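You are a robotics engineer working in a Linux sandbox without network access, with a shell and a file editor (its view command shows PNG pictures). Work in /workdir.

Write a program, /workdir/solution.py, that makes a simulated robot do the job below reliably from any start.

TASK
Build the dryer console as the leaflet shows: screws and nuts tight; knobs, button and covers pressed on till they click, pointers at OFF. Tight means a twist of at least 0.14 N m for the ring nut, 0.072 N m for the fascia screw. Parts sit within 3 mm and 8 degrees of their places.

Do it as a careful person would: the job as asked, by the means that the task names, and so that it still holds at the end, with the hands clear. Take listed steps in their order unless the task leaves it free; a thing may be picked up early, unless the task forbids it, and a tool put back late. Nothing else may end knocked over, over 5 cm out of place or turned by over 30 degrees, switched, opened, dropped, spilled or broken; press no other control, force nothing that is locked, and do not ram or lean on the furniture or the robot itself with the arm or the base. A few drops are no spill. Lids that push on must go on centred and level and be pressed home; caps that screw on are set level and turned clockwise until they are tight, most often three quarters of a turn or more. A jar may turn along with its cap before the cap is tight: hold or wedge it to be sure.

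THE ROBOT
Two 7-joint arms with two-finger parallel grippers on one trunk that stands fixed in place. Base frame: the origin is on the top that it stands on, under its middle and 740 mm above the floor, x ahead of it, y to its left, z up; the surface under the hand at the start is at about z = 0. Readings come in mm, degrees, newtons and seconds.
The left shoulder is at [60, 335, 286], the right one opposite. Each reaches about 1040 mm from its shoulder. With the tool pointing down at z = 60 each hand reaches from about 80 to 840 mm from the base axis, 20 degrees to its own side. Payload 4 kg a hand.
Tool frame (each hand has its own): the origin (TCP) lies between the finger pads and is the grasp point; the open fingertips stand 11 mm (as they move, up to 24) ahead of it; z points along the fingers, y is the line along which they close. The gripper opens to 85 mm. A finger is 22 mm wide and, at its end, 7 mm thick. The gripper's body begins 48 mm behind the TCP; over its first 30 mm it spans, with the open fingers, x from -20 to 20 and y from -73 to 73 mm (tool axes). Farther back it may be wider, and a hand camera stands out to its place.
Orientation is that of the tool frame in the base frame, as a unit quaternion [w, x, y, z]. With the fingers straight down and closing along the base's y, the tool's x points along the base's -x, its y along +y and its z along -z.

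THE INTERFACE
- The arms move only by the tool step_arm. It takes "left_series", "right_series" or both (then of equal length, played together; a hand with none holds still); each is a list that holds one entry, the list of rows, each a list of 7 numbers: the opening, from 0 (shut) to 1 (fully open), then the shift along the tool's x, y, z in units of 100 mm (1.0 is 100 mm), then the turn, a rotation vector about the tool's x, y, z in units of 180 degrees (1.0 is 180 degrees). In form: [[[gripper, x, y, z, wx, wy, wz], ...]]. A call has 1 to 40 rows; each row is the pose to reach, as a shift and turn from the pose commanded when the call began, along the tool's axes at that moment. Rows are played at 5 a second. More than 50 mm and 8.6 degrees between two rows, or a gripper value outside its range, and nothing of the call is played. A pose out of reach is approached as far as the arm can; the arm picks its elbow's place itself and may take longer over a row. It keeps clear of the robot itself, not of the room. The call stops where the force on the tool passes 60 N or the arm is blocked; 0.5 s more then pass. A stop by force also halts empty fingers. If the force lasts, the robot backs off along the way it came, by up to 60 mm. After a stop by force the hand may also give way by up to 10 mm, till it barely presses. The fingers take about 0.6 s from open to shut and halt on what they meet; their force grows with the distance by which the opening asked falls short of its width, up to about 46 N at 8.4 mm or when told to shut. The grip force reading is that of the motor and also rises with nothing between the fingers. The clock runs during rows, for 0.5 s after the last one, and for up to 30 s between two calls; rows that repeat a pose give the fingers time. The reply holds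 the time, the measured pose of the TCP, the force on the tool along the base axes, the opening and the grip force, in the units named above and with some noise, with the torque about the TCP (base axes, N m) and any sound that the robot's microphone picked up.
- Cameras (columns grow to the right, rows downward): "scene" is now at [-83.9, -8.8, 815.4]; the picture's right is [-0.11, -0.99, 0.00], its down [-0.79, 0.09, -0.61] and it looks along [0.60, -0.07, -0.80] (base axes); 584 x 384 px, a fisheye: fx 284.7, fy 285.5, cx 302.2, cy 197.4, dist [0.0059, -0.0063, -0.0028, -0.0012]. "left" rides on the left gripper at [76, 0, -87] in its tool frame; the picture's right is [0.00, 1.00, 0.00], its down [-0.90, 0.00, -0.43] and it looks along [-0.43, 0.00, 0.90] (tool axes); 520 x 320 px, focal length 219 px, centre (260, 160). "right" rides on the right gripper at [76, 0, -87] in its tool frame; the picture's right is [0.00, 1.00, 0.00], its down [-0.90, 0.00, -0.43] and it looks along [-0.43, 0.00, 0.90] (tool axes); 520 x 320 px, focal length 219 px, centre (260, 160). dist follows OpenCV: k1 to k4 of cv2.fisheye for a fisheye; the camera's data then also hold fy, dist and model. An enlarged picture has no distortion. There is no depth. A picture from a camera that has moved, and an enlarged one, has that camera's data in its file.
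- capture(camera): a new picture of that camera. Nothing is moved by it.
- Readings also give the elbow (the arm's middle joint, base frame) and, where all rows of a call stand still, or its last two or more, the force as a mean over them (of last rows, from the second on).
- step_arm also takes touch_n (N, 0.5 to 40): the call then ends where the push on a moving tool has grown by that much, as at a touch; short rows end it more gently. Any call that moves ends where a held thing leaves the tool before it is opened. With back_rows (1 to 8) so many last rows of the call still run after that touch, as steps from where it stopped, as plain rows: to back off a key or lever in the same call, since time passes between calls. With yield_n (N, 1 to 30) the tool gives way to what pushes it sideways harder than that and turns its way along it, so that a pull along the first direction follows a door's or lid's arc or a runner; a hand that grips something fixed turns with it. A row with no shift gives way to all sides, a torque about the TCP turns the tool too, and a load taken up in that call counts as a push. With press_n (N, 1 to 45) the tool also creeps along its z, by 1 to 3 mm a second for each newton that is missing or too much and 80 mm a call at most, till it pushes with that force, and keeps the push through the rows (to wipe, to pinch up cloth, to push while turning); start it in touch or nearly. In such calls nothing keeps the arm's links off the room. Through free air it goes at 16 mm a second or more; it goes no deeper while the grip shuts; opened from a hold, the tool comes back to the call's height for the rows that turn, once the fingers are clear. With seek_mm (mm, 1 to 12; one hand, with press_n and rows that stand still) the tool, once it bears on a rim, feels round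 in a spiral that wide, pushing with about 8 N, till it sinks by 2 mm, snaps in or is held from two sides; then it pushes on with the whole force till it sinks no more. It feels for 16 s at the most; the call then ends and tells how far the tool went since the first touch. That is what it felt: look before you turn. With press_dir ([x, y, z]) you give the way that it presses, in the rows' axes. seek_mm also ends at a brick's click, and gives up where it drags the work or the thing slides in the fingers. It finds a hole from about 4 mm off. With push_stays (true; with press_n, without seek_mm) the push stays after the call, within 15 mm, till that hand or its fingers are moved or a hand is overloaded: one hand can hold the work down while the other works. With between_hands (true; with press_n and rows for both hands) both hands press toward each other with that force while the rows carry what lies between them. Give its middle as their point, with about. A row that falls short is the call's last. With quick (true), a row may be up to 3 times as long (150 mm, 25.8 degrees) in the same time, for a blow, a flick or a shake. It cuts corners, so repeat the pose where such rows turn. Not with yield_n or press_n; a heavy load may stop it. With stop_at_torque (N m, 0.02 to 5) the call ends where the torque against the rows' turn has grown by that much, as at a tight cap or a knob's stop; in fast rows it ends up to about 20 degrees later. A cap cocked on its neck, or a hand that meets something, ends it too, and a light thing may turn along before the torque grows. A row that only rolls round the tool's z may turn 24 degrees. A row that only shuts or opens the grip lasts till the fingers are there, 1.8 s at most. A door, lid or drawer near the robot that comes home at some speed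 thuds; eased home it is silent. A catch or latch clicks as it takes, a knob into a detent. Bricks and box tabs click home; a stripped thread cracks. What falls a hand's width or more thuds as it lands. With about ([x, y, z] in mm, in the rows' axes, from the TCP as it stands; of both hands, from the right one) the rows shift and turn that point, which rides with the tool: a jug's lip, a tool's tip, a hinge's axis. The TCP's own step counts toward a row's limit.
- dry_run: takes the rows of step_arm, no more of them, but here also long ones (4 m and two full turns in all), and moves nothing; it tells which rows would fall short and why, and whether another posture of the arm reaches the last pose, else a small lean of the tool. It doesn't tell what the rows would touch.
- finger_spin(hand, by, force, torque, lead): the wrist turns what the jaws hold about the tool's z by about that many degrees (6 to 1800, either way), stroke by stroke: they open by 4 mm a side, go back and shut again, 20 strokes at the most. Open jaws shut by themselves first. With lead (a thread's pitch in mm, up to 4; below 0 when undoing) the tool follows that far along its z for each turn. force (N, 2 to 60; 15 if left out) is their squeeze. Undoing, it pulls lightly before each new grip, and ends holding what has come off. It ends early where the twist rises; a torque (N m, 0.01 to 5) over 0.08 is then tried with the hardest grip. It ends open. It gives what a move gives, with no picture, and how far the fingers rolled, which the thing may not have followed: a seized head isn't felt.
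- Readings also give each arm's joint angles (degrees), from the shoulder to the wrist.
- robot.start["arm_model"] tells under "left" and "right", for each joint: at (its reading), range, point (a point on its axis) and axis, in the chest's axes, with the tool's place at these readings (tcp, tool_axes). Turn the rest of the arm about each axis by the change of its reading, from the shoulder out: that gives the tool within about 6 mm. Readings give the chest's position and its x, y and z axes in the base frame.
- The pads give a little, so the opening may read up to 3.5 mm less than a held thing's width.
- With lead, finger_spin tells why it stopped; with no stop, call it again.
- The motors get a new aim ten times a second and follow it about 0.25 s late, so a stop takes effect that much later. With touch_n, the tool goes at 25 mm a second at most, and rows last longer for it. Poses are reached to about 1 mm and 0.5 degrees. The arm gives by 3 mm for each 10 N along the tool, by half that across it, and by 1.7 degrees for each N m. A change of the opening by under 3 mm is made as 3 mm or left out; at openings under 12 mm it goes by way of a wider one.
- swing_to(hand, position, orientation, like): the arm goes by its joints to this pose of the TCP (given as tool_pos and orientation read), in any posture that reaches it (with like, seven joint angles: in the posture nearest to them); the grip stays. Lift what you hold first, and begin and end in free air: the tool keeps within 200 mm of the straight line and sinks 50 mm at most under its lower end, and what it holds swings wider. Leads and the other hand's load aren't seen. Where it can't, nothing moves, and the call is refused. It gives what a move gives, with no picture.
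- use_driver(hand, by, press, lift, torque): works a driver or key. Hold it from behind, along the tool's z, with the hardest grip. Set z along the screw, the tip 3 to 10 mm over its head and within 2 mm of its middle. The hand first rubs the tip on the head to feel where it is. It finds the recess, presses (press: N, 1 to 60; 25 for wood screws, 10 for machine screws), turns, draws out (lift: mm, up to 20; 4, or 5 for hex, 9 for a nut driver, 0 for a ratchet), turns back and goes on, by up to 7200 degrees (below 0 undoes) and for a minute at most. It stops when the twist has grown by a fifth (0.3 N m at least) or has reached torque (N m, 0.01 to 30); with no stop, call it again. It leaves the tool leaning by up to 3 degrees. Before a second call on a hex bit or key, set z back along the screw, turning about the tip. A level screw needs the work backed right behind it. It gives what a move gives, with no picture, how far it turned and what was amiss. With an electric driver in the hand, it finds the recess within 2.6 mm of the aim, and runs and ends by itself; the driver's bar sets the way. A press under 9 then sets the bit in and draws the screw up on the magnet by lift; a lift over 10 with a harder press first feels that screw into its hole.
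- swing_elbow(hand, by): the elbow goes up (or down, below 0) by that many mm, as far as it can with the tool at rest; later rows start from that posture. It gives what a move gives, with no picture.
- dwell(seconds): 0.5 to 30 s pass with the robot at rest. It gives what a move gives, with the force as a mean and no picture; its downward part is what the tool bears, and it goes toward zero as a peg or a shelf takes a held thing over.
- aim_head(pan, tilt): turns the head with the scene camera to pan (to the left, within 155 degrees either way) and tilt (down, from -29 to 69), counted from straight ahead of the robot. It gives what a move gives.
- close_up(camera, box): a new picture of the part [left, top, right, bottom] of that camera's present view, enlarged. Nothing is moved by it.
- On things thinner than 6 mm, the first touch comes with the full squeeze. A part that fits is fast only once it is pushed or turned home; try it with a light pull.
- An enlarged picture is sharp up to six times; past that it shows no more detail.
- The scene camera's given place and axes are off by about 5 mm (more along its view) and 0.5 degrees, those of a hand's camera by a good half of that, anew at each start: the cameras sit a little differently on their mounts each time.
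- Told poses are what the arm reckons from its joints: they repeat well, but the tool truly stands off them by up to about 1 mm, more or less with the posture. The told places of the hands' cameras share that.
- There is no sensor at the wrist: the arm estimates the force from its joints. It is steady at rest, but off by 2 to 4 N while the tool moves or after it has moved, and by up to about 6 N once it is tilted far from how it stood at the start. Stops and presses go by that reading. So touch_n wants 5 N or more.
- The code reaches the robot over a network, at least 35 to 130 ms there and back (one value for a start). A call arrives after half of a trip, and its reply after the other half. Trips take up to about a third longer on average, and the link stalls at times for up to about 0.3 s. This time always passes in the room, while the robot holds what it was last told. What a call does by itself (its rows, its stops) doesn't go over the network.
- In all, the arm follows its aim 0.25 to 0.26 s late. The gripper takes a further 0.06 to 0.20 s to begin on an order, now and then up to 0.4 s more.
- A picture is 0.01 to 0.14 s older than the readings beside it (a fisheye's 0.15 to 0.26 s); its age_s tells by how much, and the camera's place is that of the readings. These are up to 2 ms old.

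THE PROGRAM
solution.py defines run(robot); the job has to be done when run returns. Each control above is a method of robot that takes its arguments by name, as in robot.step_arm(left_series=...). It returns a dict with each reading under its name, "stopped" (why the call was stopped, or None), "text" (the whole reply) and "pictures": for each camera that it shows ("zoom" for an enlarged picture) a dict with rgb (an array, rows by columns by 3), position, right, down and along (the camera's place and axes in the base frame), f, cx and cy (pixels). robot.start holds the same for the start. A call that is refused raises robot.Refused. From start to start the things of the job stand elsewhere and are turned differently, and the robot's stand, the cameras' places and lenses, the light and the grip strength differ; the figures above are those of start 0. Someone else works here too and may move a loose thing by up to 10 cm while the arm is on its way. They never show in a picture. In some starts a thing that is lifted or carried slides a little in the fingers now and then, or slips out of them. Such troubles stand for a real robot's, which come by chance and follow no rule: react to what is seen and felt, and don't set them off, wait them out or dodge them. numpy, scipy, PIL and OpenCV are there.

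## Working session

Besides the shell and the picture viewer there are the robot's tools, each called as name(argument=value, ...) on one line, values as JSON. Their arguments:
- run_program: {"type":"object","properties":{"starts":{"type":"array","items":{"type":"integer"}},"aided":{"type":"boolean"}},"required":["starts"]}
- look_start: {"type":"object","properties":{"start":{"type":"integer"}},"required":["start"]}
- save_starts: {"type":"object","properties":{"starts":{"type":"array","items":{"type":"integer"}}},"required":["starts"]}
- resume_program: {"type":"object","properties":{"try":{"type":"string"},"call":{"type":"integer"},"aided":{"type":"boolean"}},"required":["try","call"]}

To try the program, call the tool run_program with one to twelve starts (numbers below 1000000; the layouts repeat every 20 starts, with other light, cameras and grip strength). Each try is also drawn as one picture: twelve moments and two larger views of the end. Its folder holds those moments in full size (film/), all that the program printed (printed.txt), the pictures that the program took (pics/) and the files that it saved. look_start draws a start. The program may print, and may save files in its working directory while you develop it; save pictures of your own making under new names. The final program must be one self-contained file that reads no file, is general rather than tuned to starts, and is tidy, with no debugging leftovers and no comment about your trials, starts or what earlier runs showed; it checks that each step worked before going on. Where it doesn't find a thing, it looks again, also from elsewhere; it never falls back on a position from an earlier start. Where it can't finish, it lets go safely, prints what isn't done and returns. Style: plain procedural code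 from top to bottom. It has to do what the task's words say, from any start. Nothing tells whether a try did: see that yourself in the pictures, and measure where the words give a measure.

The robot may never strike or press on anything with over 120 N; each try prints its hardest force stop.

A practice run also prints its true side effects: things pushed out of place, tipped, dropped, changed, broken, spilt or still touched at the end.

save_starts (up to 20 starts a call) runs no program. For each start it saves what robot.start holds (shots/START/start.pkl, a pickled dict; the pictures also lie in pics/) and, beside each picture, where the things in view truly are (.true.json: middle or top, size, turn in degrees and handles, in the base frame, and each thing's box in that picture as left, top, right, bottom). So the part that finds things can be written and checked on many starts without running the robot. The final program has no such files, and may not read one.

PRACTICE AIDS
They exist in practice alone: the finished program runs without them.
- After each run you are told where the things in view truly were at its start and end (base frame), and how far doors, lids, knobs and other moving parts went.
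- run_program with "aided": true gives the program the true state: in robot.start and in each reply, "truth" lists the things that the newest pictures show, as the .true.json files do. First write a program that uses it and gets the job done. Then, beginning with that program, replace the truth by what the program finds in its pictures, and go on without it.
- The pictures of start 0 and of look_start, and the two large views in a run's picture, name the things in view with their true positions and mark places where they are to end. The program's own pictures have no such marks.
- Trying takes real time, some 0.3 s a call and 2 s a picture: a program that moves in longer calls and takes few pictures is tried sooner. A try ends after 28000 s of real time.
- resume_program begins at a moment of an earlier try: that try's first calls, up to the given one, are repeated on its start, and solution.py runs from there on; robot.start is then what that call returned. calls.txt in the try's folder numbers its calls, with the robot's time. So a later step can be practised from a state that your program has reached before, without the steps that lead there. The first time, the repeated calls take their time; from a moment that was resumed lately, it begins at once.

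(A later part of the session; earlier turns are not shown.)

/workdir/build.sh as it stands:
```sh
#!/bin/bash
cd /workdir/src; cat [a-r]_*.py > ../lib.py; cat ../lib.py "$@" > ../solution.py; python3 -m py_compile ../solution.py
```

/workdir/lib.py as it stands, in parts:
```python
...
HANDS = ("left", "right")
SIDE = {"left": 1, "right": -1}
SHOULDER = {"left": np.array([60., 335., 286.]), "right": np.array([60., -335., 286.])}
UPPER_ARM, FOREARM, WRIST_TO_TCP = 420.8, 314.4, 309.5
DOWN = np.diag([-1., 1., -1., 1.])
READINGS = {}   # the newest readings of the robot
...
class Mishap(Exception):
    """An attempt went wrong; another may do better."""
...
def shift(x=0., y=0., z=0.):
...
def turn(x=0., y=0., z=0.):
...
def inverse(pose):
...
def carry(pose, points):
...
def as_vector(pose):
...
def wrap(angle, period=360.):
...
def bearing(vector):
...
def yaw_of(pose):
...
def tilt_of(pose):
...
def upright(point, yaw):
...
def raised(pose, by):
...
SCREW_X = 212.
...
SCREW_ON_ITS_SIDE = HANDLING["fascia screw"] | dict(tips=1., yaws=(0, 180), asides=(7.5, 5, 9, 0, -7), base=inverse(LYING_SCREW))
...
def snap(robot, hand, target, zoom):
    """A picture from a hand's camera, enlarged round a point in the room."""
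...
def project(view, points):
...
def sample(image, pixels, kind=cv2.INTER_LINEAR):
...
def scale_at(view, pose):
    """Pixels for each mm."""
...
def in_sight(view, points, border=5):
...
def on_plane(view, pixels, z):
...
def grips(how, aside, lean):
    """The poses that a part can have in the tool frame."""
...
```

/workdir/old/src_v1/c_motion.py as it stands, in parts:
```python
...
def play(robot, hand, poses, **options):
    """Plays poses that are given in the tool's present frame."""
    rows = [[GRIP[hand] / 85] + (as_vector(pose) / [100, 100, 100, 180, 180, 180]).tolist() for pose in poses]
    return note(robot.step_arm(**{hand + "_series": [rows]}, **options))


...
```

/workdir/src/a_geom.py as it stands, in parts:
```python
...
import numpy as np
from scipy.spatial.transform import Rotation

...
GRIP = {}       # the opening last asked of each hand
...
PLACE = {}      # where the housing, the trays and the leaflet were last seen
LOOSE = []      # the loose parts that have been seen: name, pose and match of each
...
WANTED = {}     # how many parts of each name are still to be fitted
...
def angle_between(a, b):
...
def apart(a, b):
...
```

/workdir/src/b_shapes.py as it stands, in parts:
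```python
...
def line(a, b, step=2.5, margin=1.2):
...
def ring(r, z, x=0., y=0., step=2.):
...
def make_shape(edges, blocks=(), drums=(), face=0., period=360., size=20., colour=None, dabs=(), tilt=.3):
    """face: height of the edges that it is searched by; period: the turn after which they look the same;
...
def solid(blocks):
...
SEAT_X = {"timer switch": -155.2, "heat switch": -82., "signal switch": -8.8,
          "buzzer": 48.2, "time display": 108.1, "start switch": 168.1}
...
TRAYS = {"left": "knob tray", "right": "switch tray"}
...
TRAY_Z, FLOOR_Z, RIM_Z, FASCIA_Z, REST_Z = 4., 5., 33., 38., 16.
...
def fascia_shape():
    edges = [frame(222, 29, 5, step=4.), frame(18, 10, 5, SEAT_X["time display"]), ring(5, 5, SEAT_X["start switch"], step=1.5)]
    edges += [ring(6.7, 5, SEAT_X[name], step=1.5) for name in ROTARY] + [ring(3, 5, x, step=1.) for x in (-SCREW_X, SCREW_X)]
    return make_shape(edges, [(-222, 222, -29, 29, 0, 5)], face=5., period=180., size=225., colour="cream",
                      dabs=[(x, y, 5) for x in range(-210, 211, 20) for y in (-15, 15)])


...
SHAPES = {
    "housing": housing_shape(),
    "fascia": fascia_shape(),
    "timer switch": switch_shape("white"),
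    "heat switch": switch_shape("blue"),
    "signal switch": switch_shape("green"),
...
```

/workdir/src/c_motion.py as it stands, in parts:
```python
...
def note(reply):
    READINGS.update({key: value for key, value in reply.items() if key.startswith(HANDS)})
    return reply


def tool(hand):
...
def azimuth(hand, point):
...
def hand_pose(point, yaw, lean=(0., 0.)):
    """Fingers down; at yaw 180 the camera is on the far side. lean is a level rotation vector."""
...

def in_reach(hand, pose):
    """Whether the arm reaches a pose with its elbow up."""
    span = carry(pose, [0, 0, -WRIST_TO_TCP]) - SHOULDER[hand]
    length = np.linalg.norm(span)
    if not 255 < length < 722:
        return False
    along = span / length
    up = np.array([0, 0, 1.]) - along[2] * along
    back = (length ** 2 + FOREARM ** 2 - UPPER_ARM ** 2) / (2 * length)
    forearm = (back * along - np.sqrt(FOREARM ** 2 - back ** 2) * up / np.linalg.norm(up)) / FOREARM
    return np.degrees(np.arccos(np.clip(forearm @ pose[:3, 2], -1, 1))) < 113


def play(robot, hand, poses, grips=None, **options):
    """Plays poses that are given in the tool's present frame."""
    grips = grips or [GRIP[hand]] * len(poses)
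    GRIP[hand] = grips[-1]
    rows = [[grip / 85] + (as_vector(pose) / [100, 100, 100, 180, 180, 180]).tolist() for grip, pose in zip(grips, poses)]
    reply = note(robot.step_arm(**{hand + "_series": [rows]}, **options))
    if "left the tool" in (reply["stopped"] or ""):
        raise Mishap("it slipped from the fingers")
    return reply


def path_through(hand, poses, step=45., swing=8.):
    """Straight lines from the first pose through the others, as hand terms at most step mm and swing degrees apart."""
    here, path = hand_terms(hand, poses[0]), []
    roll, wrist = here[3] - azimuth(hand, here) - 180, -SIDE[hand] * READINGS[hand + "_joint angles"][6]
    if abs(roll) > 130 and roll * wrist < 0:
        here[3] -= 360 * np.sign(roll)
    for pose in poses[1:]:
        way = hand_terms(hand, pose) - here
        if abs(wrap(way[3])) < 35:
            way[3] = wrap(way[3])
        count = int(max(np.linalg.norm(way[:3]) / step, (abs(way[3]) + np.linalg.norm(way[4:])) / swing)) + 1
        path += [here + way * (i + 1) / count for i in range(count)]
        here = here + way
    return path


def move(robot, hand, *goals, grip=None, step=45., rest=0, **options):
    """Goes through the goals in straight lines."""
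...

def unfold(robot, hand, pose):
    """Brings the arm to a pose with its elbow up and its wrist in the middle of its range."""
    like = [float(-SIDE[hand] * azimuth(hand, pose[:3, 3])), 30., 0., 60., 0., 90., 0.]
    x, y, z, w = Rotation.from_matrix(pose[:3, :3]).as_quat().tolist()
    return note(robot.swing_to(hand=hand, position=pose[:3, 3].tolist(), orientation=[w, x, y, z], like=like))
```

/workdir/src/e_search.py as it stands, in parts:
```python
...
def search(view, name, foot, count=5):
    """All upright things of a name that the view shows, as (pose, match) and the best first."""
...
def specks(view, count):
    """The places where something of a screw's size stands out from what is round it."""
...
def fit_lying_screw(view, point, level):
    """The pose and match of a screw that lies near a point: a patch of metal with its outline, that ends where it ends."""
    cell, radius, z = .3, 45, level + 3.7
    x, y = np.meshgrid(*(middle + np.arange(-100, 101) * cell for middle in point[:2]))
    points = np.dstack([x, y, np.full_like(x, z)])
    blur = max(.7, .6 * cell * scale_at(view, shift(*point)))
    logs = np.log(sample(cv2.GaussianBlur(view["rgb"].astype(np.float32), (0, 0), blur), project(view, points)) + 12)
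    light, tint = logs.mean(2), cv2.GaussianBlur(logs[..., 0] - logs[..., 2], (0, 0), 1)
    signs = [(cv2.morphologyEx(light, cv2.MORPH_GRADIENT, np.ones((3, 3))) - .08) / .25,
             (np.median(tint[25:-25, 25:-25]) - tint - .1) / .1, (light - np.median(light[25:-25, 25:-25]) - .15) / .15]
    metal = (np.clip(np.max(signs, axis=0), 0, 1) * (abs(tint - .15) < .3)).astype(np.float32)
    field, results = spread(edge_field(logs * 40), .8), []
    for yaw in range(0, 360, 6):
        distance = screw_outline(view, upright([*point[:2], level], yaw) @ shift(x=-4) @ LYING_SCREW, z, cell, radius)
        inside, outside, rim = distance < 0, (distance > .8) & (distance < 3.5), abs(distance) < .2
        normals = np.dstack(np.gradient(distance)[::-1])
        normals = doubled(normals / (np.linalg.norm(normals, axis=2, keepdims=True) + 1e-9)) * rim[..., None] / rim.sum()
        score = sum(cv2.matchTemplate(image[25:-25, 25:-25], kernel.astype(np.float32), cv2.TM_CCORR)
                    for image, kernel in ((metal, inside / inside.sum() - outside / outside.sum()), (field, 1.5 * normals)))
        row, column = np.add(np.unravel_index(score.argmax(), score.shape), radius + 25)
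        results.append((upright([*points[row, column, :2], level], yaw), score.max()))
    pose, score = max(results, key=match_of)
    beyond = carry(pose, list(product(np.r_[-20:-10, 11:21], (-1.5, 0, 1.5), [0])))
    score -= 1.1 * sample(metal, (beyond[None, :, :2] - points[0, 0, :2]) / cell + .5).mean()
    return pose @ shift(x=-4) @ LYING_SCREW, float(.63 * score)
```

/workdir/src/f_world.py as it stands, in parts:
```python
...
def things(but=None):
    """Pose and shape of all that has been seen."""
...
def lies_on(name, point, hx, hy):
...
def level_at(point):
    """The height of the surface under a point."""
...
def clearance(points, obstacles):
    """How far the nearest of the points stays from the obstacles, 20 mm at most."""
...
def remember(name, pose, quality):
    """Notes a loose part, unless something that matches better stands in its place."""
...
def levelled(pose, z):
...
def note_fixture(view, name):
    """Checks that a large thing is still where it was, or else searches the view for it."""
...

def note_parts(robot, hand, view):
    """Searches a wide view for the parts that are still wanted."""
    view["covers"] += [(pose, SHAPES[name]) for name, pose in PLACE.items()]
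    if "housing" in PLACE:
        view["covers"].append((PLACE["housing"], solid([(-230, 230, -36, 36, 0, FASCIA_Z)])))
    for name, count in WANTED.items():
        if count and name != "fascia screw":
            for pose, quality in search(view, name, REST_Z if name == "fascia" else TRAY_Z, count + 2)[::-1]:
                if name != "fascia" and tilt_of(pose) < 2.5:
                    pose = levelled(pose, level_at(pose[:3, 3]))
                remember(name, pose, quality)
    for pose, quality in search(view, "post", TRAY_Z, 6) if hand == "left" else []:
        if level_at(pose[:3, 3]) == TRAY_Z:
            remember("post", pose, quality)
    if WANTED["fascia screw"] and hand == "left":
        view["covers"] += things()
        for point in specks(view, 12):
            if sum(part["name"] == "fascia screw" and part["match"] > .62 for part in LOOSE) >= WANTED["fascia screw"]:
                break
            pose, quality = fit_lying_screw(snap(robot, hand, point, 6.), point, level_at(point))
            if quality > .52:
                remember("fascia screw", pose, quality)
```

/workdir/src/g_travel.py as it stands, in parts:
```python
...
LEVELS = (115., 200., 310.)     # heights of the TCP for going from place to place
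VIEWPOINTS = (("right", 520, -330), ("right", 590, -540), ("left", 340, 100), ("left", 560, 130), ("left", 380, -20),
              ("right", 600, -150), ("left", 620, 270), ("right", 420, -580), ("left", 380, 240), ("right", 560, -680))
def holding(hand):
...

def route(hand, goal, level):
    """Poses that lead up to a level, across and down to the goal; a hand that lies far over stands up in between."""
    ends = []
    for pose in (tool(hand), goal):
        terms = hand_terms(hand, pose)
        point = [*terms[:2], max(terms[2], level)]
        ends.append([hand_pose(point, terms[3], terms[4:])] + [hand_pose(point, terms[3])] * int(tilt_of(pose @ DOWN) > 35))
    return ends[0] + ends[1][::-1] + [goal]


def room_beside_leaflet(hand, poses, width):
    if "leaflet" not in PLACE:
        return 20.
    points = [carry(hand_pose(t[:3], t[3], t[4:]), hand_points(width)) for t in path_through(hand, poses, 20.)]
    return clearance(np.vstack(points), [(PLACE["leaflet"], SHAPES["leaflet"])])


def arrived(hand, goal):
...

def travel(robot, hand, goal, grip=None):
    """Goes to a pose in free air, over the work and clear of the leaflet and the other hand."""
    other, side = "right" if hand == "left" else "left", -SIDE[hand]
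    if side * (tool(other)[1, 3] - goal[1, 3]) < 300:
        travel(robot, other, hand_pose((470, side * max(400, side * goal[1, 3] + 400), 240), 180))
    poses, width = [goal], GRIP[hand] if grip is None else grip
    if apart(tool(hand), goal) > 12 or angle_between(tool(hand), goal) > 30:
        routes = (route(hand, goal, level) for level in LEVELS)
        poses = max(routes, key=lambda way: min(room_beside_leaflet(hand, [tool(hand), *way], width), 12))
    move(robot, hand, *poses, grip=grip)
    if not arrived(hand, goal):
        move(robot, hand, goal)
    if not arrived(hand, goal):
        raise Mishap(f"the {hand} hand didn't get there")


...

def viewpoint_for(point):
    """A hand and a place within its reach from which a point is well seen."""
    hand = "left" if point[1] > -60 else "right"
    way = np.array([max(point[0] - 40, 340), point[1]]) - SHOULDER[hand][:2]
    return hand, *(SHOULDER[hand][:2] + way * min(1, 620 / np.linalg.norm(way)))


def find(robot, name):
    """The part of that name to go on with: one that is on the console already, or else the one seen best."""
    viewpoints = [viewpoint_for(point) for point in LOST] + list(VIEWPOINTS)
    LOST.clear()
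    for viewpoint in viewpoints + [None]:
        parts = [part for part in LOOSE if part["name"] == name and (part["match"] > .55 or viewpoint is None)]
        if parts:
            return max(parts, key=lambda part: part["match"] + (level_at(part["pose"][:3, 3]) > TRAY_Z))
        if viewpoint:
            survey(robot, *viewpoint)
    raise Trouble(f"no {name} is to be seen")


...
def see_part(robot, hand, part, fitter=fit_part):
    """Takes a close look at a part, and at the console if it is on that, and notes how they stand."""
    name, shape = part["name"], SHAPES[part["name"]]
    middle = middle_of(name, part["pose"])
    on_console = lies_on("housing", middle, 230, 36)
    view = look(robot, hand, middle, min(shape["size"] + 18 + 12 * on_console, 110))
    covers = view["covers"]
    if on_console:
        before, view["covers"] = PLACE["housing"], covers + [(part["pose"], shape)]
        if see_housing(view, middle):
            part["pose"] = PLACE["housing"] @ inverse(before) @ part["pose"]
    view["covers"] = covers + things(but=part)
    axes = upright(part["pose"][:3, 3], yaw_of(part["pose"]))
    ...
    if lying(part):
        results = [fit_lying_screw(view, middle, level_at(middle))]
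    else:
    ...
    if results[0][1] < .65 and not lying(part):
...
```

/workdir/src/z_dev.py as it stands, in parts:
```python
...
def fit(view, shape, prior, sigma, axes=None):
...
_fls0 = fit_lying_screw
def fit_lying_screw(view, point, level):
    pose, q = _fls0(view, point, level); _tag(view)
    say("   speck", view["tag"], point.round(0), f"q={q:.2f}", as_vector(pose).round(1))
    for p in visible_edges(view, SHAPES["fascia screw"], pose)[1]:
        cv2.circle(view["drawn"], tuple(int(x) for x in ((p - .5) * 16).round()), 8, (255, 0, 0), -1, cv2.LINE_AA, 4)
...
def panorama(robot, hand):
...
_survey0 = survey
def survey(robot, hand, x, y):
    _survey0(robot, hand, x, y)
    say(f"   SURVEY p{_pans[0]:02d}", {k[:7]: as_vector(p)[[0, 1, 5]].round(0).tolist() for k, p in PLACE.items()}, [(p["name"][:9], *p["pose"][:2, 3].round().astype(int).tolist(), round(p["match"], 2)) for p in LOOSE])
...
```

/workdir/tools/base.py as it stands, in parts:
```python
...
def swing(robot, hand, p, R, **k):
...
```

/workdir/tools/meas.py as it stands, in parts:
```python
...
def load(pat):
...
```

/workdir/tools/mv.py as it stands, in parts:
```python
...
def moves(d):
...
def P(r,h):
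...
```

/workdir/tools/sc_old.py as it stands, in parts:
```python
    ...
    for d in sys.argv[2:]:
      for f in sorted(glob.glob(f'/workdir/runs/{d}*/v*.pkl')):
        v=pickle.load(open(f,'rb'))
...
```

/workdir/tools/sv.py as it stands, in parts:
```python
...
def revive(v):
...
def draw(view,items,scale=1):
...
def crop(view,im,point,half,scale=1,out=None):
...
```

View /workdir/view/a.png

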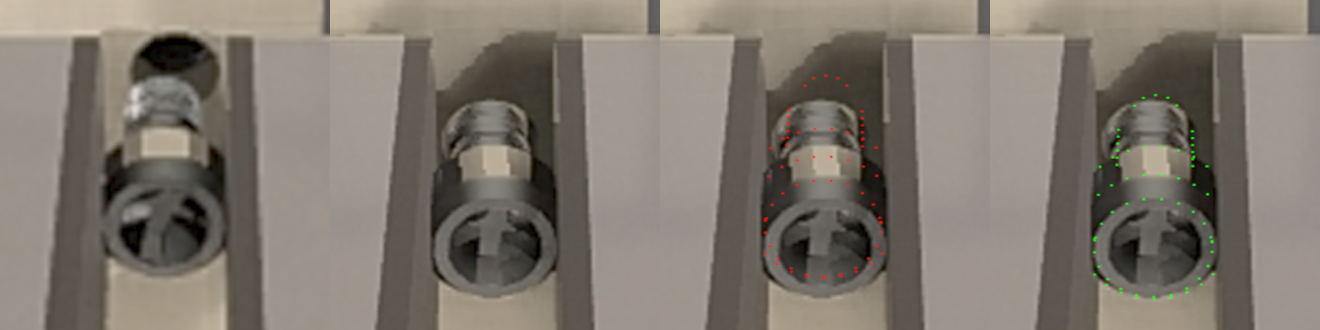

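```bash
cd /workdir && python3 - <<'EOF'
p='src/c_motion.py'; s=open(p).read()
i=s.index('def in_reach'); j=s.index('def play')
s=s[:i]+'''def at_ease(hand, point):
    """Fingers down at a point, with the wrist in the middle of its range."""
    return hand_pose(point, 180 + azimuth(hand, point))


def lies_over(pose):
    return tilt_of(pose @ DOWN) > 55


def joints_for(hand, pose):
    """The joint angles that reach a pose with the elbow up; a hand that lies over may have its wrist bent back."""
    span = carry(pose, [0, 0, -WRIST_TO_TCP]) - SHOULDER[hand]
    bend = np.arccos(np.clip((span @ span - UPPER_ARM ** 2 - FOREARM ** 2) / (2 * UPPER_ARM * FOREARM), -1, 1))
    pitch = np.arctan2(np.hypot(*span[:2]), span[2]) - np.arctan2(FOREARM * np.sin(bend), UPPER_ARM + FOREARM * np.cos(bend))
    wrist = inverse(turn(z=bearing(span)) @ turn(y=np.degrees(pitch + bend))) @ pose @ turn(z=180)
    wrist = Rotation.from_matrix(wrist[:3, :3]).as_euler("ZYZ", degrees=True) * [SIDE[hand], 1, SIDE[hand]]
    if lies_over(pose):
        wrist = min(wrist, wrap(wrist * [1, -1, 1] + [180, 0, 180]), key=lambda angles: abs(angles).max())
    return np.r_[-SIDE[hand] * bearing(span), np.degrees(pitch), 0, np.degrees(bend), wrist]


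def slack(hand, pose):
    """How many degrees the joint that is nearest to its end has left at a pose; below 0 the pose is out of reach."""
    joints = joints_for(hand, pose)
    return min(joints[3] - 22, *([170, 100, 170, 140, 170, 113, 170 if lies_over(pose) else 360] - abs(joints)))


'''+s[j:]
i=s.index('def unfold')
s=s[:i]+'''def swing(robot, hand, pose):
    """Brings the arm to a pose by its joints, with its elbow up."""
    x, y, z, w = Rotation.from_matrix(pose[:3, :3]).as_quat().tolist()
    try:
        reply = robot.swing_to(hand=hand, position=pose[:3, 3].tolist(), orientation=[w, x, y, z], like=joints_for(hand, pose).tolist())
    except robot.Refused:
        raise Mishap(f"the {hand} arm can't swing round there") from None
    note(reply)
'''
s=s.replace('''    READINGS.update({key: value for key, value in reply.items() if key.startswith(HANDS)})
''','''    READINGS.update({key: value for key, value in reply.items() if key.startswith(HANDS)})
    if "left the tool" in (reply.get("stopped") or ""):
        raise Mishap("it slipped from the fingers")
''').replace('''    reply = note(robot.step_arm(**{hand + "_series": [rows]}, **options))
    if "left the tool" in (reply["stopped"] or ""):
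        raise Mishap("it slipped from the fingers")
    return reply
''','''    return note(robot.step_arm(**{hand + "_series": [rows]}, **options))
''').replace('step=45., swing=8.):','step=45.):').replace('step mm and swing degrees','step mm and 8 degrees').replace('/ swing)) + 1','/ 8)) + 1')
open(p,'w').write(s)
EOF
./build.sh; cat > /tmp/a.py <<'EOF'
import sys; sys.path.insert(0,'/workdir/tools')
from mv import *
np.set_printoptions(precision=0)
k=0
for n,name,h,kk,r in moves('/workdir/runs/025_start7'):
    j=np.array(r[h+'_joint angles'])
    if abs(j[2])<2 and name=='step_arm' and abs(j[6])>25 and k<4: print(h,j,joints_for(h,P(r,h))); k+=1
def fk(h,j):
    s=SIDE[h]
    return shift(*SHOULDER[h])@turn(z=-s*j[0])@turn(y=j[1])@shift(z=UPPER_ARM)@turn(y=j[3])@shift(z=FOREARM)@turn(z=s*j[4])@turn(y=j[5])@turn(z=s*j[6]+180)@shift(z=WRIST_TO_TCP)
held=[g for g in grips(SCREW_ON_ITS_SIDE,7.5,0) if g[0,3]<-15.5][0]
for H in ((508,-134,99),(455,-302,88),(530,-212,85),(466,-126,87),(470,-258,80)):
  for h in HANDS:
    print(H,h)
    for yaw in (-50,-30,-10,10,30,50):
        x=SCREW_X*SIDE[h]
        pl=upright([*H[:2],0],H[2])@shift(x,0,33)@turn(z=bearing([x,0])+yaw)@inverse(held)
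        top=raised(pl,110); j1=joints_for(h,top); j0=joints_for(h,at_ease(h,top[:3,3]))
        path=np.array([fk(h,j0+(j1-j0)*t)[:3,3]-top[:3,3] for t in np.linspace(0,1,21)])
        if min(slack(h,pl),slack(h,top))>0: print('  ',yaw,joints_for(h,pl),round(slack(h,pl)),round(slack(h,top)),'dev',path.min(0),path.max(0))
v=pickle.load(open('/workdir/runs/025_start0/v047.pkl','rb')); Hs=v['fits'][0][4]
g=v['rgb'].mean(2); n,l,st,c=cv2.connectedComponentsWithStats((g<70).astype(np.uint8))
np.set_printoptions(precision=2)
for a,b in zip(st,c):
    p=carry(inverse(Hs),on_plane(v,[b+.5],38.4))[0]
    if abs(p[0]-48)<10 and abs(p[1])<10: print(p,a[2]/scale_at(v,Hs@shift(48,0,38)))
EOF
python3 /tmp/a.py
```

```text
right [-34.  29.   1.  81.  -0.  70.  35.] [-34.  28.   0.  82.  -0.  70.  34.]
right [-34.  29.   1.  81.  -1.  71.  35.] [-34.  28.   0.  81.  -0.  70.  34.]
right [ 26.  33.   1. 103.  -1.  44. -28.] [ 26.  34.   0. 103.  -0.  44. -30.]
right [ 26.  34.   1. 104.  -1.  42. -28.] [ 26.  34.   0. 104.   0.  42. -30.]
(508, -134, 99) left
   -50 [   2.   79.    0.   59.  129. -103.  -32.] 10 5 dev [   0. -141.   -5.] [349.  15.  82.]
   -30 [ -4.  72.   0.  84. 118. -87. -22.] 26 22 dev [ -0. -57. -11.] [307.  46.  20.]
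   -10 [ -8.  68.   0. 106. 100. -77.  -6.] 32 29 dev [  0.  -5. -47.] [245.  81.   0.]
   10 [ -8.  69.   0. 126.  75. -79.  15.] 14 8 dev [ -0.   0. -95.] [167.  96.   0.]
(508, -134, 99) right
   -50 [-42.  68.   0. 116.  91. -76.   4.] 24 19 dev [  -0. -188.  -71.] [131.   0.  -0.]
   -30 [-40.  69.   0.  95. 112. -81. -15.] 31 28 dev [  -0. -190.  -26.] [221.   0.   0.]
   -10 [-35.  75.   0.  72. 126. -95. -27.] 18 14 dev [   0. -169.   -7.] [304.   5.  50.]
(455, -302, 88) left
   -50 [  19.   89.    0.   31.  120. -109.  -50.] 4 2 dev [  -0. -200.   -5.] [344.   0. 140.]
   -30 [ 15.  76.   0.  68. 112. -88. -34.] 24 22 dev [   0. -106.  -11.] [317.   5.  50.]
   -10 [ 14.  69.   0.  94.  92. -76. -17.] 31 36 dev [ -0. -31. -28.] [266.  32.   0.]
   10 [ 17.  68.   0. 115.  64. -77.   2.] 25 20 dev [ -0.  -2. -76.] [192.  44.   0.]
   30 [ 30.  70.   0. 129.  31. -93.  10.] 11 4 dev [  -0.   -8. -106.] [112.   6.   0.]
   50 [  52.   72.    0.  133.  -10. -100.   -4.] 7 0 dev [   0.  -71. -112.] [33.  0.  0.]
(455, -302, 88) right
   -50 [-70.  68.   0. 111. 108. -77.  -2.] 29 24 dev [   0. -239.  -55.] [97.  0.  0.]
   -30 [-64.  70.   0.  91. 125. -87. -16.] 26 21 dev [  -0. -252.  -18.] [191.   0.  10.]
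   -10 [ -57.   76.    0.   70.  135. -101.  -24.] 12 7 dev [  -0. -246.   -5.] [279.   0.  60.]
(530, -212, 85) left
   -30 [   6.   86.    0.   40.  119. -104.  -47.] 9 7 dev [   0. -125.   -6.] [359.  19. 121.]
   -10 [  3.  74.   0.  74. 108. -84. -31.] 26 26 dev [  0. -44. -13.] [311.  56.  34.]
   10 [  2.  69.   0.  99.  86. -75. -13.] 31 37 dev [  0.  -2. -37.] [242.  84.   0.]
   30 [  8.  68.   0. 118.  56. -79.   5.] 22 16 dev [ -0.  -0. -84.] [163.  74.   0.]
   50 [ 23.  71.   0. 130.  22. -95.   8.] 10 3 dev [   0.   -6. -108.] [94.  8.  0.]
(530, -212, 85) right
   -50 [-55.  68.   0. 123.  87. -76.  11.] 17 12 dev [   0. -198.  -87.] [78. -0.  0.]
   -30 [-52.  68.   0. 103. 109. -79.  -9.] 32 31 dev [   0. -218.  -39.] [166.   0.   0.]
   -10 [-47.  72.   0.  81. 125. -91. -22.] 22 18 dev [  -0. -211.   -9.] [258.   0.  29.]
   10 [ -40.   80.    0.   58.  134. -107.  -30.] 6 2 dev [   0. -190.   -4.] [338.  14.  87.]
(466, -126, 87) left
   -30 [ -2.  76.   0.  69. 127. -97. -29.] 16 12 dev [   0. -105.   -6.] [337.  28.  59.]
   -10 [ -7.  70.   0.  92. 113. -83. -17.] 30 27 dev [  0. -31. -21.] [287.  62.   0.]
   10 [-10.  68.   0. 113.  93. -76.   1.] 27 21 dev [ -0.   0. -65.] [216.  94.  -0.]
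   30 [ -7.  71.   0. 132.  67. -85.  22.] 8 1 dev [   0.    0. -110.] [140.  93.   0.]
(466, -126, 87) right
   -30 [-51.  68.   0. 120. 106. -74.   7.] 20 15 dev [  -0. -185.  -76.] [146.   0.   0.]
   -10 [-44.  68.   0. 101. 123. -82.  -9.] 31 26 dev [   0. -172.  -33.] [237.   0.   0.]
   10 [-36.  72.   0.  82. 135. -94. -19.] 19 13 dev [  -0. -145.  -11.] [313.  15.  34.]
(470, -258, 80) left
   -30 [  12.   85.    0.   44.  119. -102.  -45.] 11 8 dev [  -0. -146.   -6.] [349.   3. 112.]
   -10 [  9.  74.   0.  76. 107. -84. -30.] 26 27 dev [  0. -59. -13.] [307.  33.  28.]
   10 [  8.  68.   0. 101.  85. -75. -11.] 32 35 dev [  0.  -7. -41.] [243.  61.   0.]
   30 [ 14.  68.   0. 120.  55. -80.   6.] 20 15 dev [ -0.  -0. -87.] [164.  54.   0.]
   50 [ 30.  71.   0. 131.  19. -97.   7.] 9 2 dev [   0.  -14. -109.] [90. -0.  0.]
(470, -258, 80) right
   -50 [-72.  69.   0. 127.  97. -73.  16.] 13 7 dev [  -0. -207.  -96.] [49.  0.  0.]
   -30 [-66.  68.   0. 108. 117. -78.  -4.] 32 27 dev [  -0. -231.  -48.] [141.   0.  -0.]
   -10 [-59.  70.   0.  89. 131. -89. -16.] 24 18 dev [  -0. -230.  -17.] [233.   0.  16.]
   10 [ -50.   75.    0.   70.  141. -103.  -22.] 10 4 dev [   0. -214.   -6.] [315.   4.  62.]
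[53.28 -1.32 38.03] 2.3417856834041455
[50.15  3.84 38.04] 2.6763264953190236
[50.19 -6.57 38.03] 2.3417856834041455
[47.23 -1.29 38.03] 2.3417856834041455
[44.25  3.85 38.04] 2.3417856834041455
[44.23 -6.57 38.03] 2.3417856834041455
[41.28 -1.37 38.03] 2.0072448714892674
```

```bash
cd /workdir && python3 - <<'EOF'
def sub(p,*pairs):
    s=open('src/'+p).read()
    for a,b in pairs:
        assert a in s,(p,a)
        s=s.replace(a,b)
    open('src/'+p,'w').write(s)
def block(p,a,b,new):
    s=open('src/'+p).read(); i=s.index(a); j=s.index(b,i) if b else len(s)
    open('src/'+p,'w').write(s[:i]+new+s[j:])
import inspect
open('tools/ed.py','w').write('''def sub(p,*pairs):
    s=open('/workdir/src/'+p).read()
    for a,b in pairs:
        assert a in s,(p,a)
        s=s.replace(a,b)
    open('/workdir/src/'+p,'w').write(s)
def block(p,a,b,new):
    s=open('/workdir/src/'+p).read(); i=s.index(a); j=s.index(b,i+1) if b else len(s)
    open('/workdir/src/'+p,'w').write(s[:i]+new+s[j:])
''')
sub('a_geom.py',('from scipy.spatial','from scipy.optimize import least_squares\nfrom scipy.spatial'))
block('c_motion.py','def swing',None,'''def swing(robot, hand, goal):
    """Brings the arm by its joints to a pose with the elbow up, in stages that keep the TCP near the straight line."""
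    first, last, origin = np.array(READINGS[hand + "_joint angles"]), joints_for(hand, goal), tool(hand)[:3, 3]
    count, bearers = int(abs(last - first).max() / 45) + 1, np.eye(7)[:, [0, 1, 3]]
    for share in np.arange(1, count + 1) / count:
        joints, point = first + share * (last - first), origin + share * (goal[:3, 3] - origin)
        joints += bearers @ least_squares(lambda by: arm_pose(hand, joints + bearers @ by)[:3, 3] - point, np.zeros(3)).x
        x, y, z, w = Rotation.from_matrix(arm_pose(hand, joints)[:3, :3]).as_quat().tolist()
        try:
            note(robot.swing_to(hand=hand, position=point.tolist(), orientation=[w, x, y, z], like=joints.tolist()))
        except robot.Refused:
            raise Mishap(f"the {hand} arm can't swing round there") from None
''')
sub('c_motion.py',('def joints_for','''def arm_pose(hand, joints):
    a, b, c, d, e, f, g = joints * SIDE[hand] ** np.arange(1, 8)
    return shift(*SHOULDER[hand]) @ turn(z=-a) @ turn(y=b) @ shift(z=UPPER_ARM) @ turn(z=c) @ turn(y=d) \\
        @ shift(z=FOREARM) @ turn(z=e) @ turn(y=f) @ shift(z=WRIST_TO_TCP) @ turn(z=g + 180)


def joints_for'''))
block('g_travel.py','def route','def room_beside','''def at_least(pose, z):
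    return raised(pose, max(0., z - pose[2, 3]))


''')
block('g_travel.py','def travel','def viewpoint_for','''def is_near(hand, goal):
    return apart(tool(hand), goal) < 12 and angle_between(tool(hand), goal) < 30


def stand_up(robot, hand, level):
    """Lifts the hand to a level and brings the arm back to its usual posture there."""
    move(robot, hand, at_least(tool(hand), level))
    swing(robot, hand, at_ease(hand, at_least(tool(hand), level)[:3, 3]))


def travel(robot, hand, goal, grip=None):
    """Goes to a pose in free air, over the work and clear of the leaflet and the other hand."""
    other, side = "right" if hand == "left" else "left", -SIDE[hand]
    if side * (tool(other)[1, 3] - goal[1, 3]) < 300:
        travel(robot, other, hand_pose((470, side * max(400, side * goal[1, 3] + 400), 240), 180))
    for attempt in range(3):
        if attempt == 2 or (lies_over(tool(hand)) and not is_near(hand, goal)):
            stand_up(robot, hand, LEVELS[-1] if attempt == 2 else SWING_LEVEL)
        if lies_over(goal) and not is_near(hand, goal):
            travel(robot, hand, at_ease(hand, at_least(goal, SWING_LEVEL)[:3, 3]), grip)
            swing(robot, hand, at_least(goal, SWING_LEVEL))
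        poses, width = [goal], GRIP[hand] if grip is None else grip
        if not is_near(hand, goal):
            routes = ([at_least(tool(hand), level), at_least(goal, level), goal] for level in LEVELS)
            poses = max(routes, key=lambda route: min(room_beside_leaflet(hand, [tool(hand), *route], width), 12))
        move(robot, hand, *poses, grip=grip)
        if arrived(hand, goal):
            return
    raise Mishap(f"the {hand} hand didn't get there")


def survey(robot, hand, x, y, screws=False):
    """Looks round from high up and notes all that is seen."""
    travel(robot, hand, hand_pose((x, y, 310 if x < 540 else 250), 180, (0, -10)), None if holding(hand) else 85)
    view = panorama(robot, hand)
    for name in ["housing", TRAYS[hand]] + ["leaflet"] * bool(hand == "left" and x < 400):
        note_fixture(view, name)
    if not holding(hand):
        note_parts(view)
    if screws:
        note_screws(robot, hand, view)


''')
sub('g_travel.py',('VIEWPOINTS = ','SWING_LEVEL = 150.              # and for laying the hand over\nVIEWPOINTS = '),
 ('survey(robot, *viewpoint)','survey(robot, *viewpoint, screws=name == "fascia screw")'))
sub('i_job.py',('unfold(','swing('),('survey(robot, *viewpoint)','survey(robot, *viewpoint, screws=viewpoint[0] == "left")'))
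block('f_world.py','def note_parts',None,'''def note_parts(view):
    """Searches a wide view for the parts that are still wanted."""
    fixtures = [(pose, SHAPES[name]) for name, pose in PLACE.items()]
    view["covers"] += fixtures
    if "housing" in PLACE:
        view["covers"].append((PLACE["housing"], solid([(-230, 230, -36, 36, 0, FASCIA_Z)])))
    for name, count in WANTED.items():
        if count and name != "fascia screw":
            for pose, quality in search(view, name, REST_Z if name == "fascia" else TRAY_Z, count + 2)[::-1]:
                if name != "fascia" and tilt_of(pose) < 2.5:
                    pose = levelled(pose, level_at(pose[:3, 3]))
                if clearance(carry(pose, SHAPES[name]["dabs"]), fixtures) > -2:
                    remember(name, pose, quality)
    for pose, quality in search(view, "post", TRAY_Z, 6):
        if lies_on("knob tray", pose[:3, 3], *SHAPES["knob tray"]["extent"]):
            remember("post", pose, quality)


def note_screws(robot, hand, view):
    """Looks closely at the specks in a wide view until the screws that are still wanted are found."""
    view["covers"] += things()
    for point in specks(view, 12):
        if sum(part["name"] == "fascia screw" and part["match"] > .62 for part in LOOSE) >= WANTED["fascia screw"]:
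            break
        close = snap(robot, hand, point, 6.)
        close["covers"] += [(pose, shape) for pose, shape in things() if shape is not SHAPES["fascia screw"]]
        pose, quality = fit_lying_screw(close, point, level_at(point))
        if quality > .52:
            remember("fascia screw", pose, quality)
''')
sub('e_search.py',('''    score -= 1.1 * sample(metal, (beyond[None, :, :2] - points[0, 0, :2]) / cell + .5).mean()
''','''    score -= 1.1 * (sample(metal, (beyond[None, :, :2] - points[0, 0, :2]) / cell + .5) * in_sight(view, beyond)).mean()
'''),('(-1.5, 0, 1.5), [0])))','(-1.5, 0, 1.5), [3.7])))'))
sub('b_shapes.py',('''    return make_shape(edges, [(-222, 222''','''    edges += [ring(1.15, 5, SEAT_X["buzzer"] + x, y) for x, y in [(0, 0), *ring(6, 0, step=4.)[::2, :2]]]
    return make_shape(edges, [(-222, 222'''))
sub('z_dev.py',('''def survey(robot, hand, x, y):
    _survey0(robot, hand, x, y)''','''def survey(robot, hand, x, y, **k):
    _survey0(robot, hand, x, y, **k)'''))
EOF
./build.sh z_dev.py; cat > tools/sc.py <<'EOF'
import sys,time; sys.path.insert(0,'/workdir/tools')
from sv import *
R=[]; t=time.time(); mode=sys.argv[1]
for d in sys.argv[2:]:
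  for f in sorted(glob.glob(f'/workdir/runs/{d}*/v*.pkl')):
    v=pickle.load(open(f,'rb'))
    if 'point' not in v or (v['tool'][2,3]<200)!=(mode=='near'): continue
    p=v['point']; level=v.get('level',2.)
    pose,q=fit_lying_screw(v,p,level); v['covers']=[]
    h=20*scale_at(v,pose)
    c=crop(v,draw(v,[(SHAPES['fascia screw'],pose,(255,0,0))]),carry(pose,[0,0,8]),h,1,130).copy(); cv2.putText(c,f'{q:.2f} {f[-11:-4]}',(1,12),0,.42,(0,0,255),1)
    R.append((q,c))
R.sort(key=lambda r:-r[0]); print(len(R),time.time()-t)
n=min(60,-(-len(R)//10)*10); ims=[r[1] for r in R[:n]]; ims+=[ims[0]*0]*(n-len(ims)); w=10
cv2.imwrite('/workdir/view/a.png',np.vstack([np.hstack(ims[i:i+w]) for i in range(0,n,w)])[...,::-1])
EOF
python3 tools/sc.py near 025
```

```text
47 11.609916925430298
```

View /workdir/view/a.png

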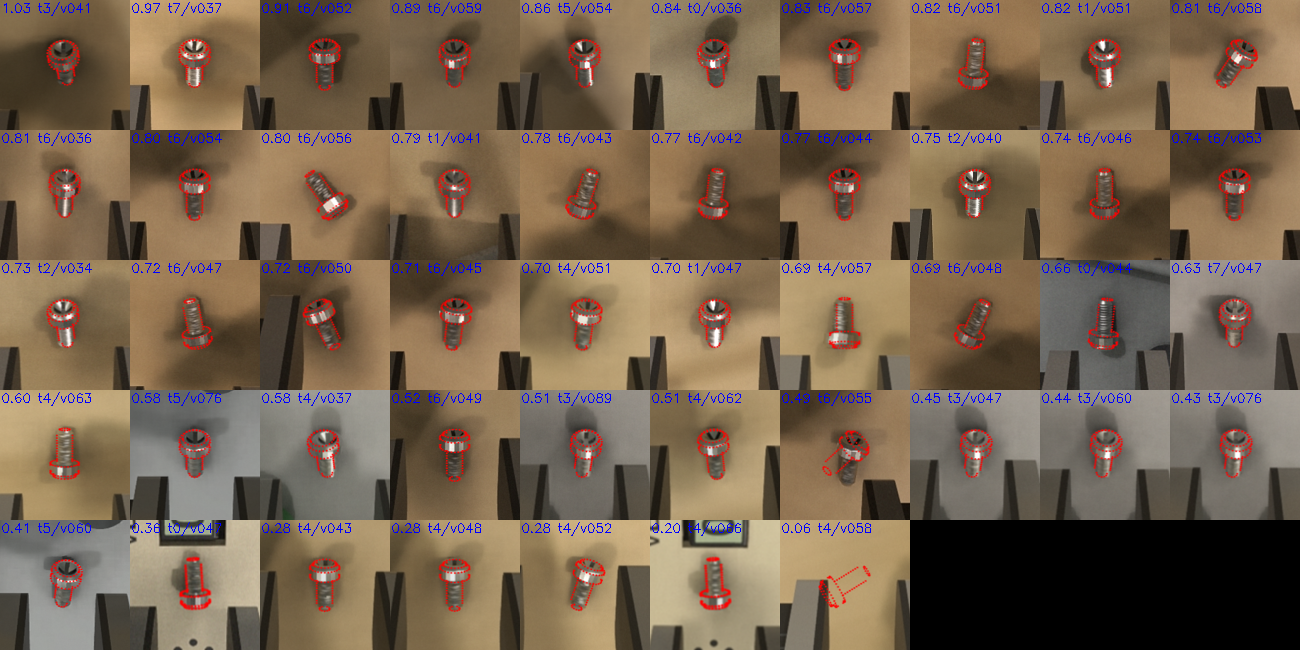

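```bash
cd /workdir && python3 - <<'EOF'
import sys; sys.path.insert(0,'tools')
from ed import *
sub('e_search.py',('''    signs = [(cv2.morphologyEx(light, cv2.MORPH_GRADIENT, np.ones((3, 3))) - .08) / .25,
             (np.median(tint[25:-25, 25:-25]) - tint - .1) / .1, (light - np.median(light[25:-25, 25:-25]) - .15) / .15]
    metal = (np.clip(np.max(signs, axis=0), 0, 1) * (abs(tint - .15) < .3)).astype(np.float32)
''','''    ground_light, ground_tint = np.median(light[50:-50, 50:-50]), np.median(tint[50:-50, 50:-50])
    signs = [(cv2.morphologyEx(light, cv2.MORPH_GRADIENT, np.ones((3, 3))) - .08) / .25,
             (ground_tint - tint - .1) / .1, (light - ground_light - .15) / .15]
    metal = (np.clip(np.max(signs, axis=0), 0, 1) * (tint > min(-.15, ground_tint - .2)) * (tint < max(.45, ground_tint))).astype(np.float32)
'''))
EOF
./build.sh z_dev.py; cat > /tmp/a.py <<'EOF'
import sys,time; sys.path.insert(0,'/workdir/tools')
from sv import *
R=[]
for f in sorted(glob.glob(f'/workdir/runs/025*/v*.pkl')):
    v=pickle.load(open(f,'rb'))
    if 'point' not in v or v['tool'][2,3]>200: continue
    revive(v); pose,q=fit_lying_screw(v,v['point'],v['level'])
    ax=upright(carry(pose,[0,0,10]),yaw_of(pose))
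    p2,q2=fit(v,SHAPES['fascia screw'],pose,[.4,.4,.1,.01,.01,3],ax)
    R.append((round(q,2),round(q2,2),f[-11:-4],as_vector(inverse(ax)@p2@inverse(pose)@ax)[[0,1,5]].round(1).tolist()))
for r in sorted(R)[:24]: print(r)
EOF
python3 /tmp/a.py; python3 tools/sc.py far 025
```

```text
(0.06, 0.0, 't4/v058', [0.0, 0.0, 0.0])
(0.2, 0.35, 't4/v066', [-0.6, -0.1, -2.4])
(0.32, 0.51, 't6/v058', [-0.2, 0.0, -0.3])
(0.33, 0.43, 't4/v052', [-0.2, -0.1, 1.7])
(0.35, 0.43, 't4/v048', [-0.4, -0.1, 0.5])
(0.36, 0.39, 't0/v047', [-0.0, 0.1, -2.6])
(0.37, 0.45, 't4/v043', [-0.2, 0.1, 0.3])
(0.41, 0.4, 't4/v063', [-0.1, 0.0, -1.0])
(0.43, 0.39, 't3/v076', [-0.1, -0.2, -0.2])
(0.44, 0.42, 't3/v047', [0.0, -0.4, 0.4])
(0.44, 0.42, 't3/v060', [0.1, -0.3, 0.6])
(0.51, 0.49, 't3/v089', [-0.1, -0.3, 0.6])
(0.52, 0.26, 't6/v055', [0.1, -0.2, 1.3])
(0.54, 0.42, 't6/v049', [-0.2, -0.0, -1.4])
(0.57, 0.52, 't4/v037', [0.2, 0.4, -4.0])
(0.58, 0.52, 't4/v062', [-0.2, 0.2, -1.3])
(0.6, 0.65, 't7/v047', [-0.4, 0.0, -0.3])
(0.62, 0.57, 't5/v060', [-0.1, 0.0, 0.2])
(0.63, 0.57, 't4/v051', [0.1, 0.2, -0.0])
(0.66, 0.44, 't2/v034', [-0.1, 0.1, -2.6])
(0.66, 0.46, 't0/v044', [-0.6, 0.0, 2.4])
(0.67, 0.53, 't6/v048', [0.1, 0.1, -1.3])
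(0.68, 0.65, 't2/v040', [-0.1, -0.1, -1.6])
(0.69, 0.38, 't4/v057', [-0.5, 0.2, -3.2])
276 58.828070878982544
```

View /workdir/view/a.png

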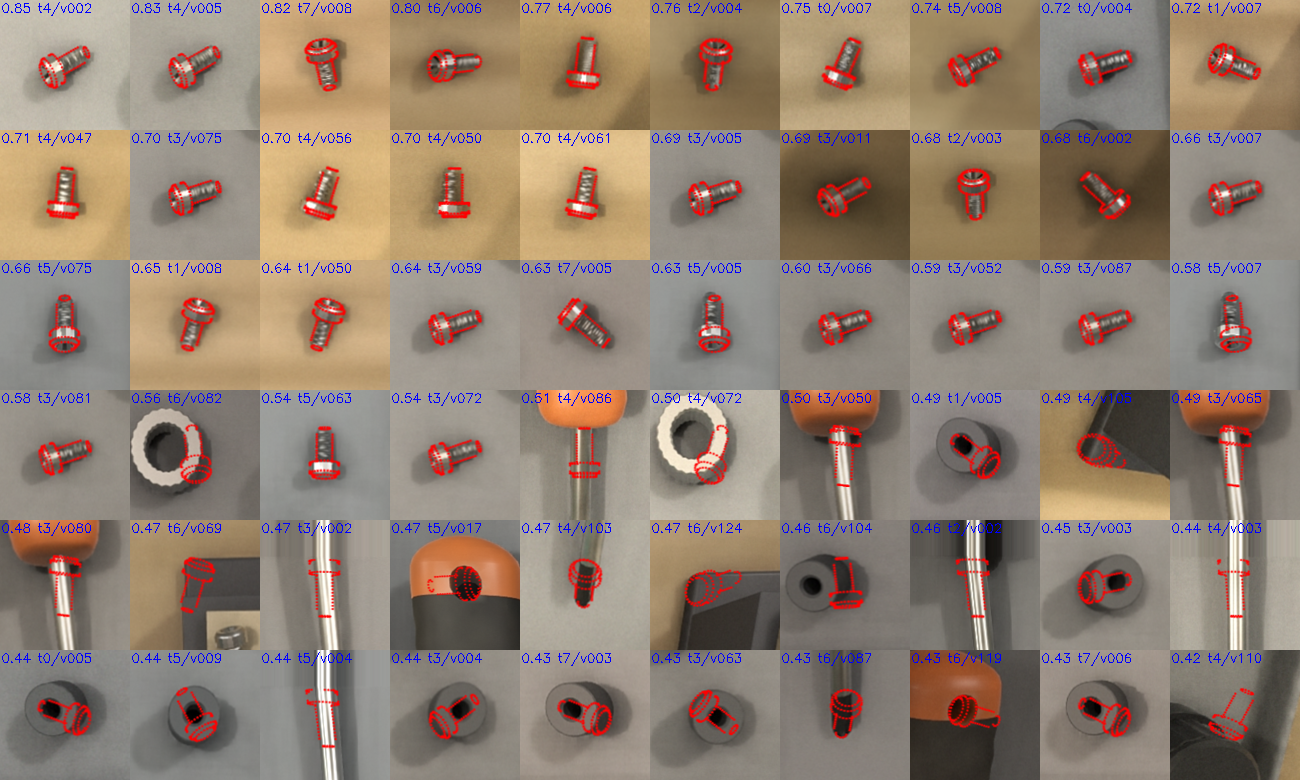

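```bash
cd /workdir && cat > /tmp/a.py <<'EOF'
import sys,time; sys.path.insert(0,'/workdir/tools')
from sv import *
cols=[]
for f in '4/v066 6/v058 4/v043 0/v047 4/v063 3/v076 6/v055 3/v072'.split():
    view=pickle.load(open(f'/workdir/runs/025_start{f}.pkl','rb')); point=view['point']; cell=.3; z=view['level']+3.7
    x, y = np.meshgrid(*(middle + np.arange(-75, 76) * cell for middle in point[:2]))
    points = np.dstack([x, y, np.full_like(x, z)])
    blur = max(.7, .6 * cell * scale_at(view, shift(*point)))
    patch=sample(cv2.GaussianBlur(view["rgb"].astype(np.float32), (0, 0), blur), project(view, points))
    logs = np.log(patch + 12)
    light, tint = logs.mean(2), cv2.GaussianBlur(logs[..., 0] - logs[..., 2], (0, 0), 1)
    busy=np.clip((cv2.morphologyEx(light, cv2.MORPH_GRADIENT, np.ones((3, 3))) - .08) / .25,0,1)
    g=np.log(cv2.medianBlur(patch.astype(np.uint8),61)+12.)
    diff=np.clip((np.linalg.norm(logs-g,axis=2)-.1)/.2,0,1)
    print(f,np.median(tint).round(2),np.percentile(tint[65:85,65:85],[10,50,90]).round(2))
    G=lambda a:np.repeat((np.clip(a,0,1)*255)[...,None],3,2)
    cols.append(np.vstack([patch,G(tint),G(busy),G(diff)]))
cv2.imwrite('/workdir/view/a.png',np.hstack(cols)[...,::-1].astype(np.uint8))
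EOF
python3 /tmp/a.py
```

```text
4/v066 0.27 [0.15 0.26 0.31]
6/v058 0.5 [0.48 0.49 0.51]
4/v043 0.44 [0.05 0.17 0.43]
0/v047 0.22 [0.11 0.2  0.26]
4/v063 0.45 [0.19 0.33 0.46]
3/v076 0.1 [0.06 0.13 0.17]
6/v055 0.5 [0.49 0.5  0.51]
3/v072 0.1 [0.1  0.1  0.12]
```

View /workdir/view/a.png

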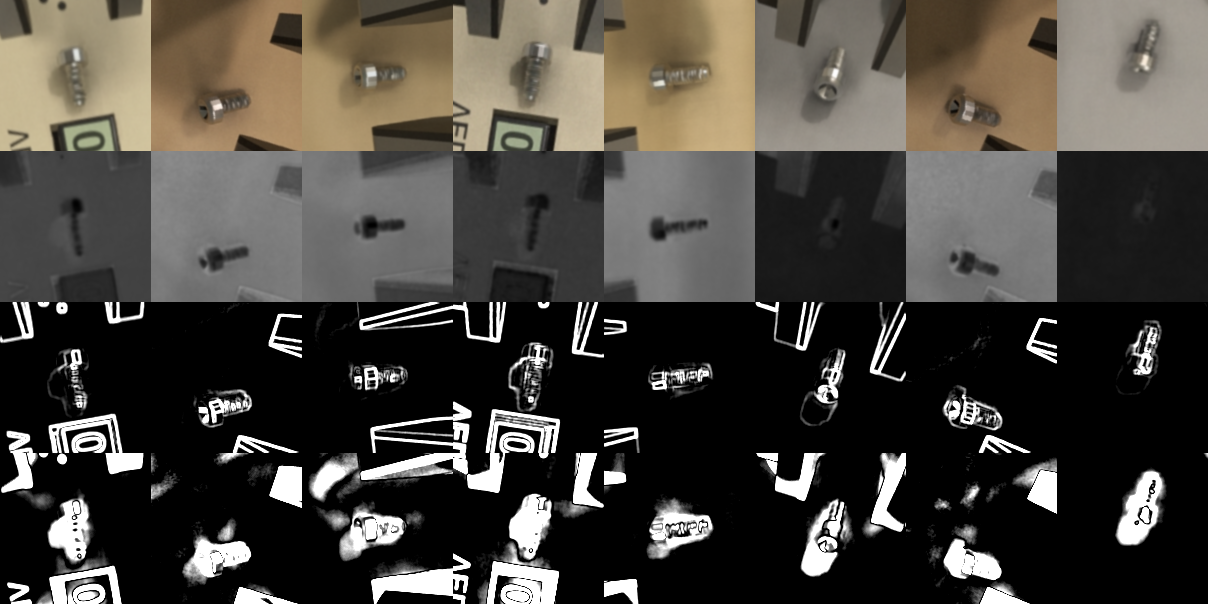

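```bash
cd /workdir && python3 - <<'EOF'
import sys; sys.path.insert(0,'tools')
from ed import *
block('e_search.py','    ground_light, ground_tint','    field, results','''    ground = np.median(tint[60:-60, 60:-60])
    signs = [(cv2.morphologyEx(light, cv2.MORPH_GRADIENT, np.ones((3, 3))) - .08) / .25, (ground - tint - .1) / .1,
             (cv2.morphologyEx(light, cv2.MORPH_TOPHAT, np.ones((15, 15))) - .12) / .15]
    metal = (np.clip(np.max(signs, axis=0), 0, 1) * (tint > min(-.15, ground - .2)) * (tint < max(.45, ground - .1))).astype(np.float32)
''')
sub('e_search.py',('np.arange(-100, 101)','np.arange(-120, 121)'),
('def fit_lying_screw(view, point, level):\n    """The pose and match of a screw that lies near a point: a patch of metal with its outline, that ends where it ends."""','def fit_lying_screw(view, point, level, doubt):\n    """The pose and match of a screw that lies near a point. Metal that goes on past its ends counts against it by doubt."""'),
('score -= 1.1 *','score -= doubt *'))
sub('f_world.py',('fit_lying_screw(close, point, level_at(point))','fit_lying_screw(close, point, level_at(point), 1.3)'))
sub('g_travel.py',('fit_lying_screw(view, middle, level_at(middle))','fit_lying_screw(view, middle, level_at(middle), 0.)'))
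sub('z_dev.py',('def fit_lying_screw(view, point, level):','def fit_lying_screw(view, point, level, doubt):'),('_fls0(view, point, level)','_fls0(view, point, level, doubt)'))
EOF
./build.sh z_dev.py; sed -i "s/fit_lying_screw(v,p,level)/fit_lying_screw(v,p,level,0 if mode=='near' else 1.3)/; s/min(60,/min(50,/" tools/sc.py; python3 tools/sc.py near 025; cp view/a.png view/b.png;  python3 tools/sc.py far 025; python3 -c "
import cv2,numpy as np
a,b=cv2.imread('view/a.png'),cv2.imread('view/b.png'); cv2.imwrite('view/a.png',np.vstack([b[390:],a[260:]]))"
```

```text
47 10.994454622268677
276 58.5300567150116
```

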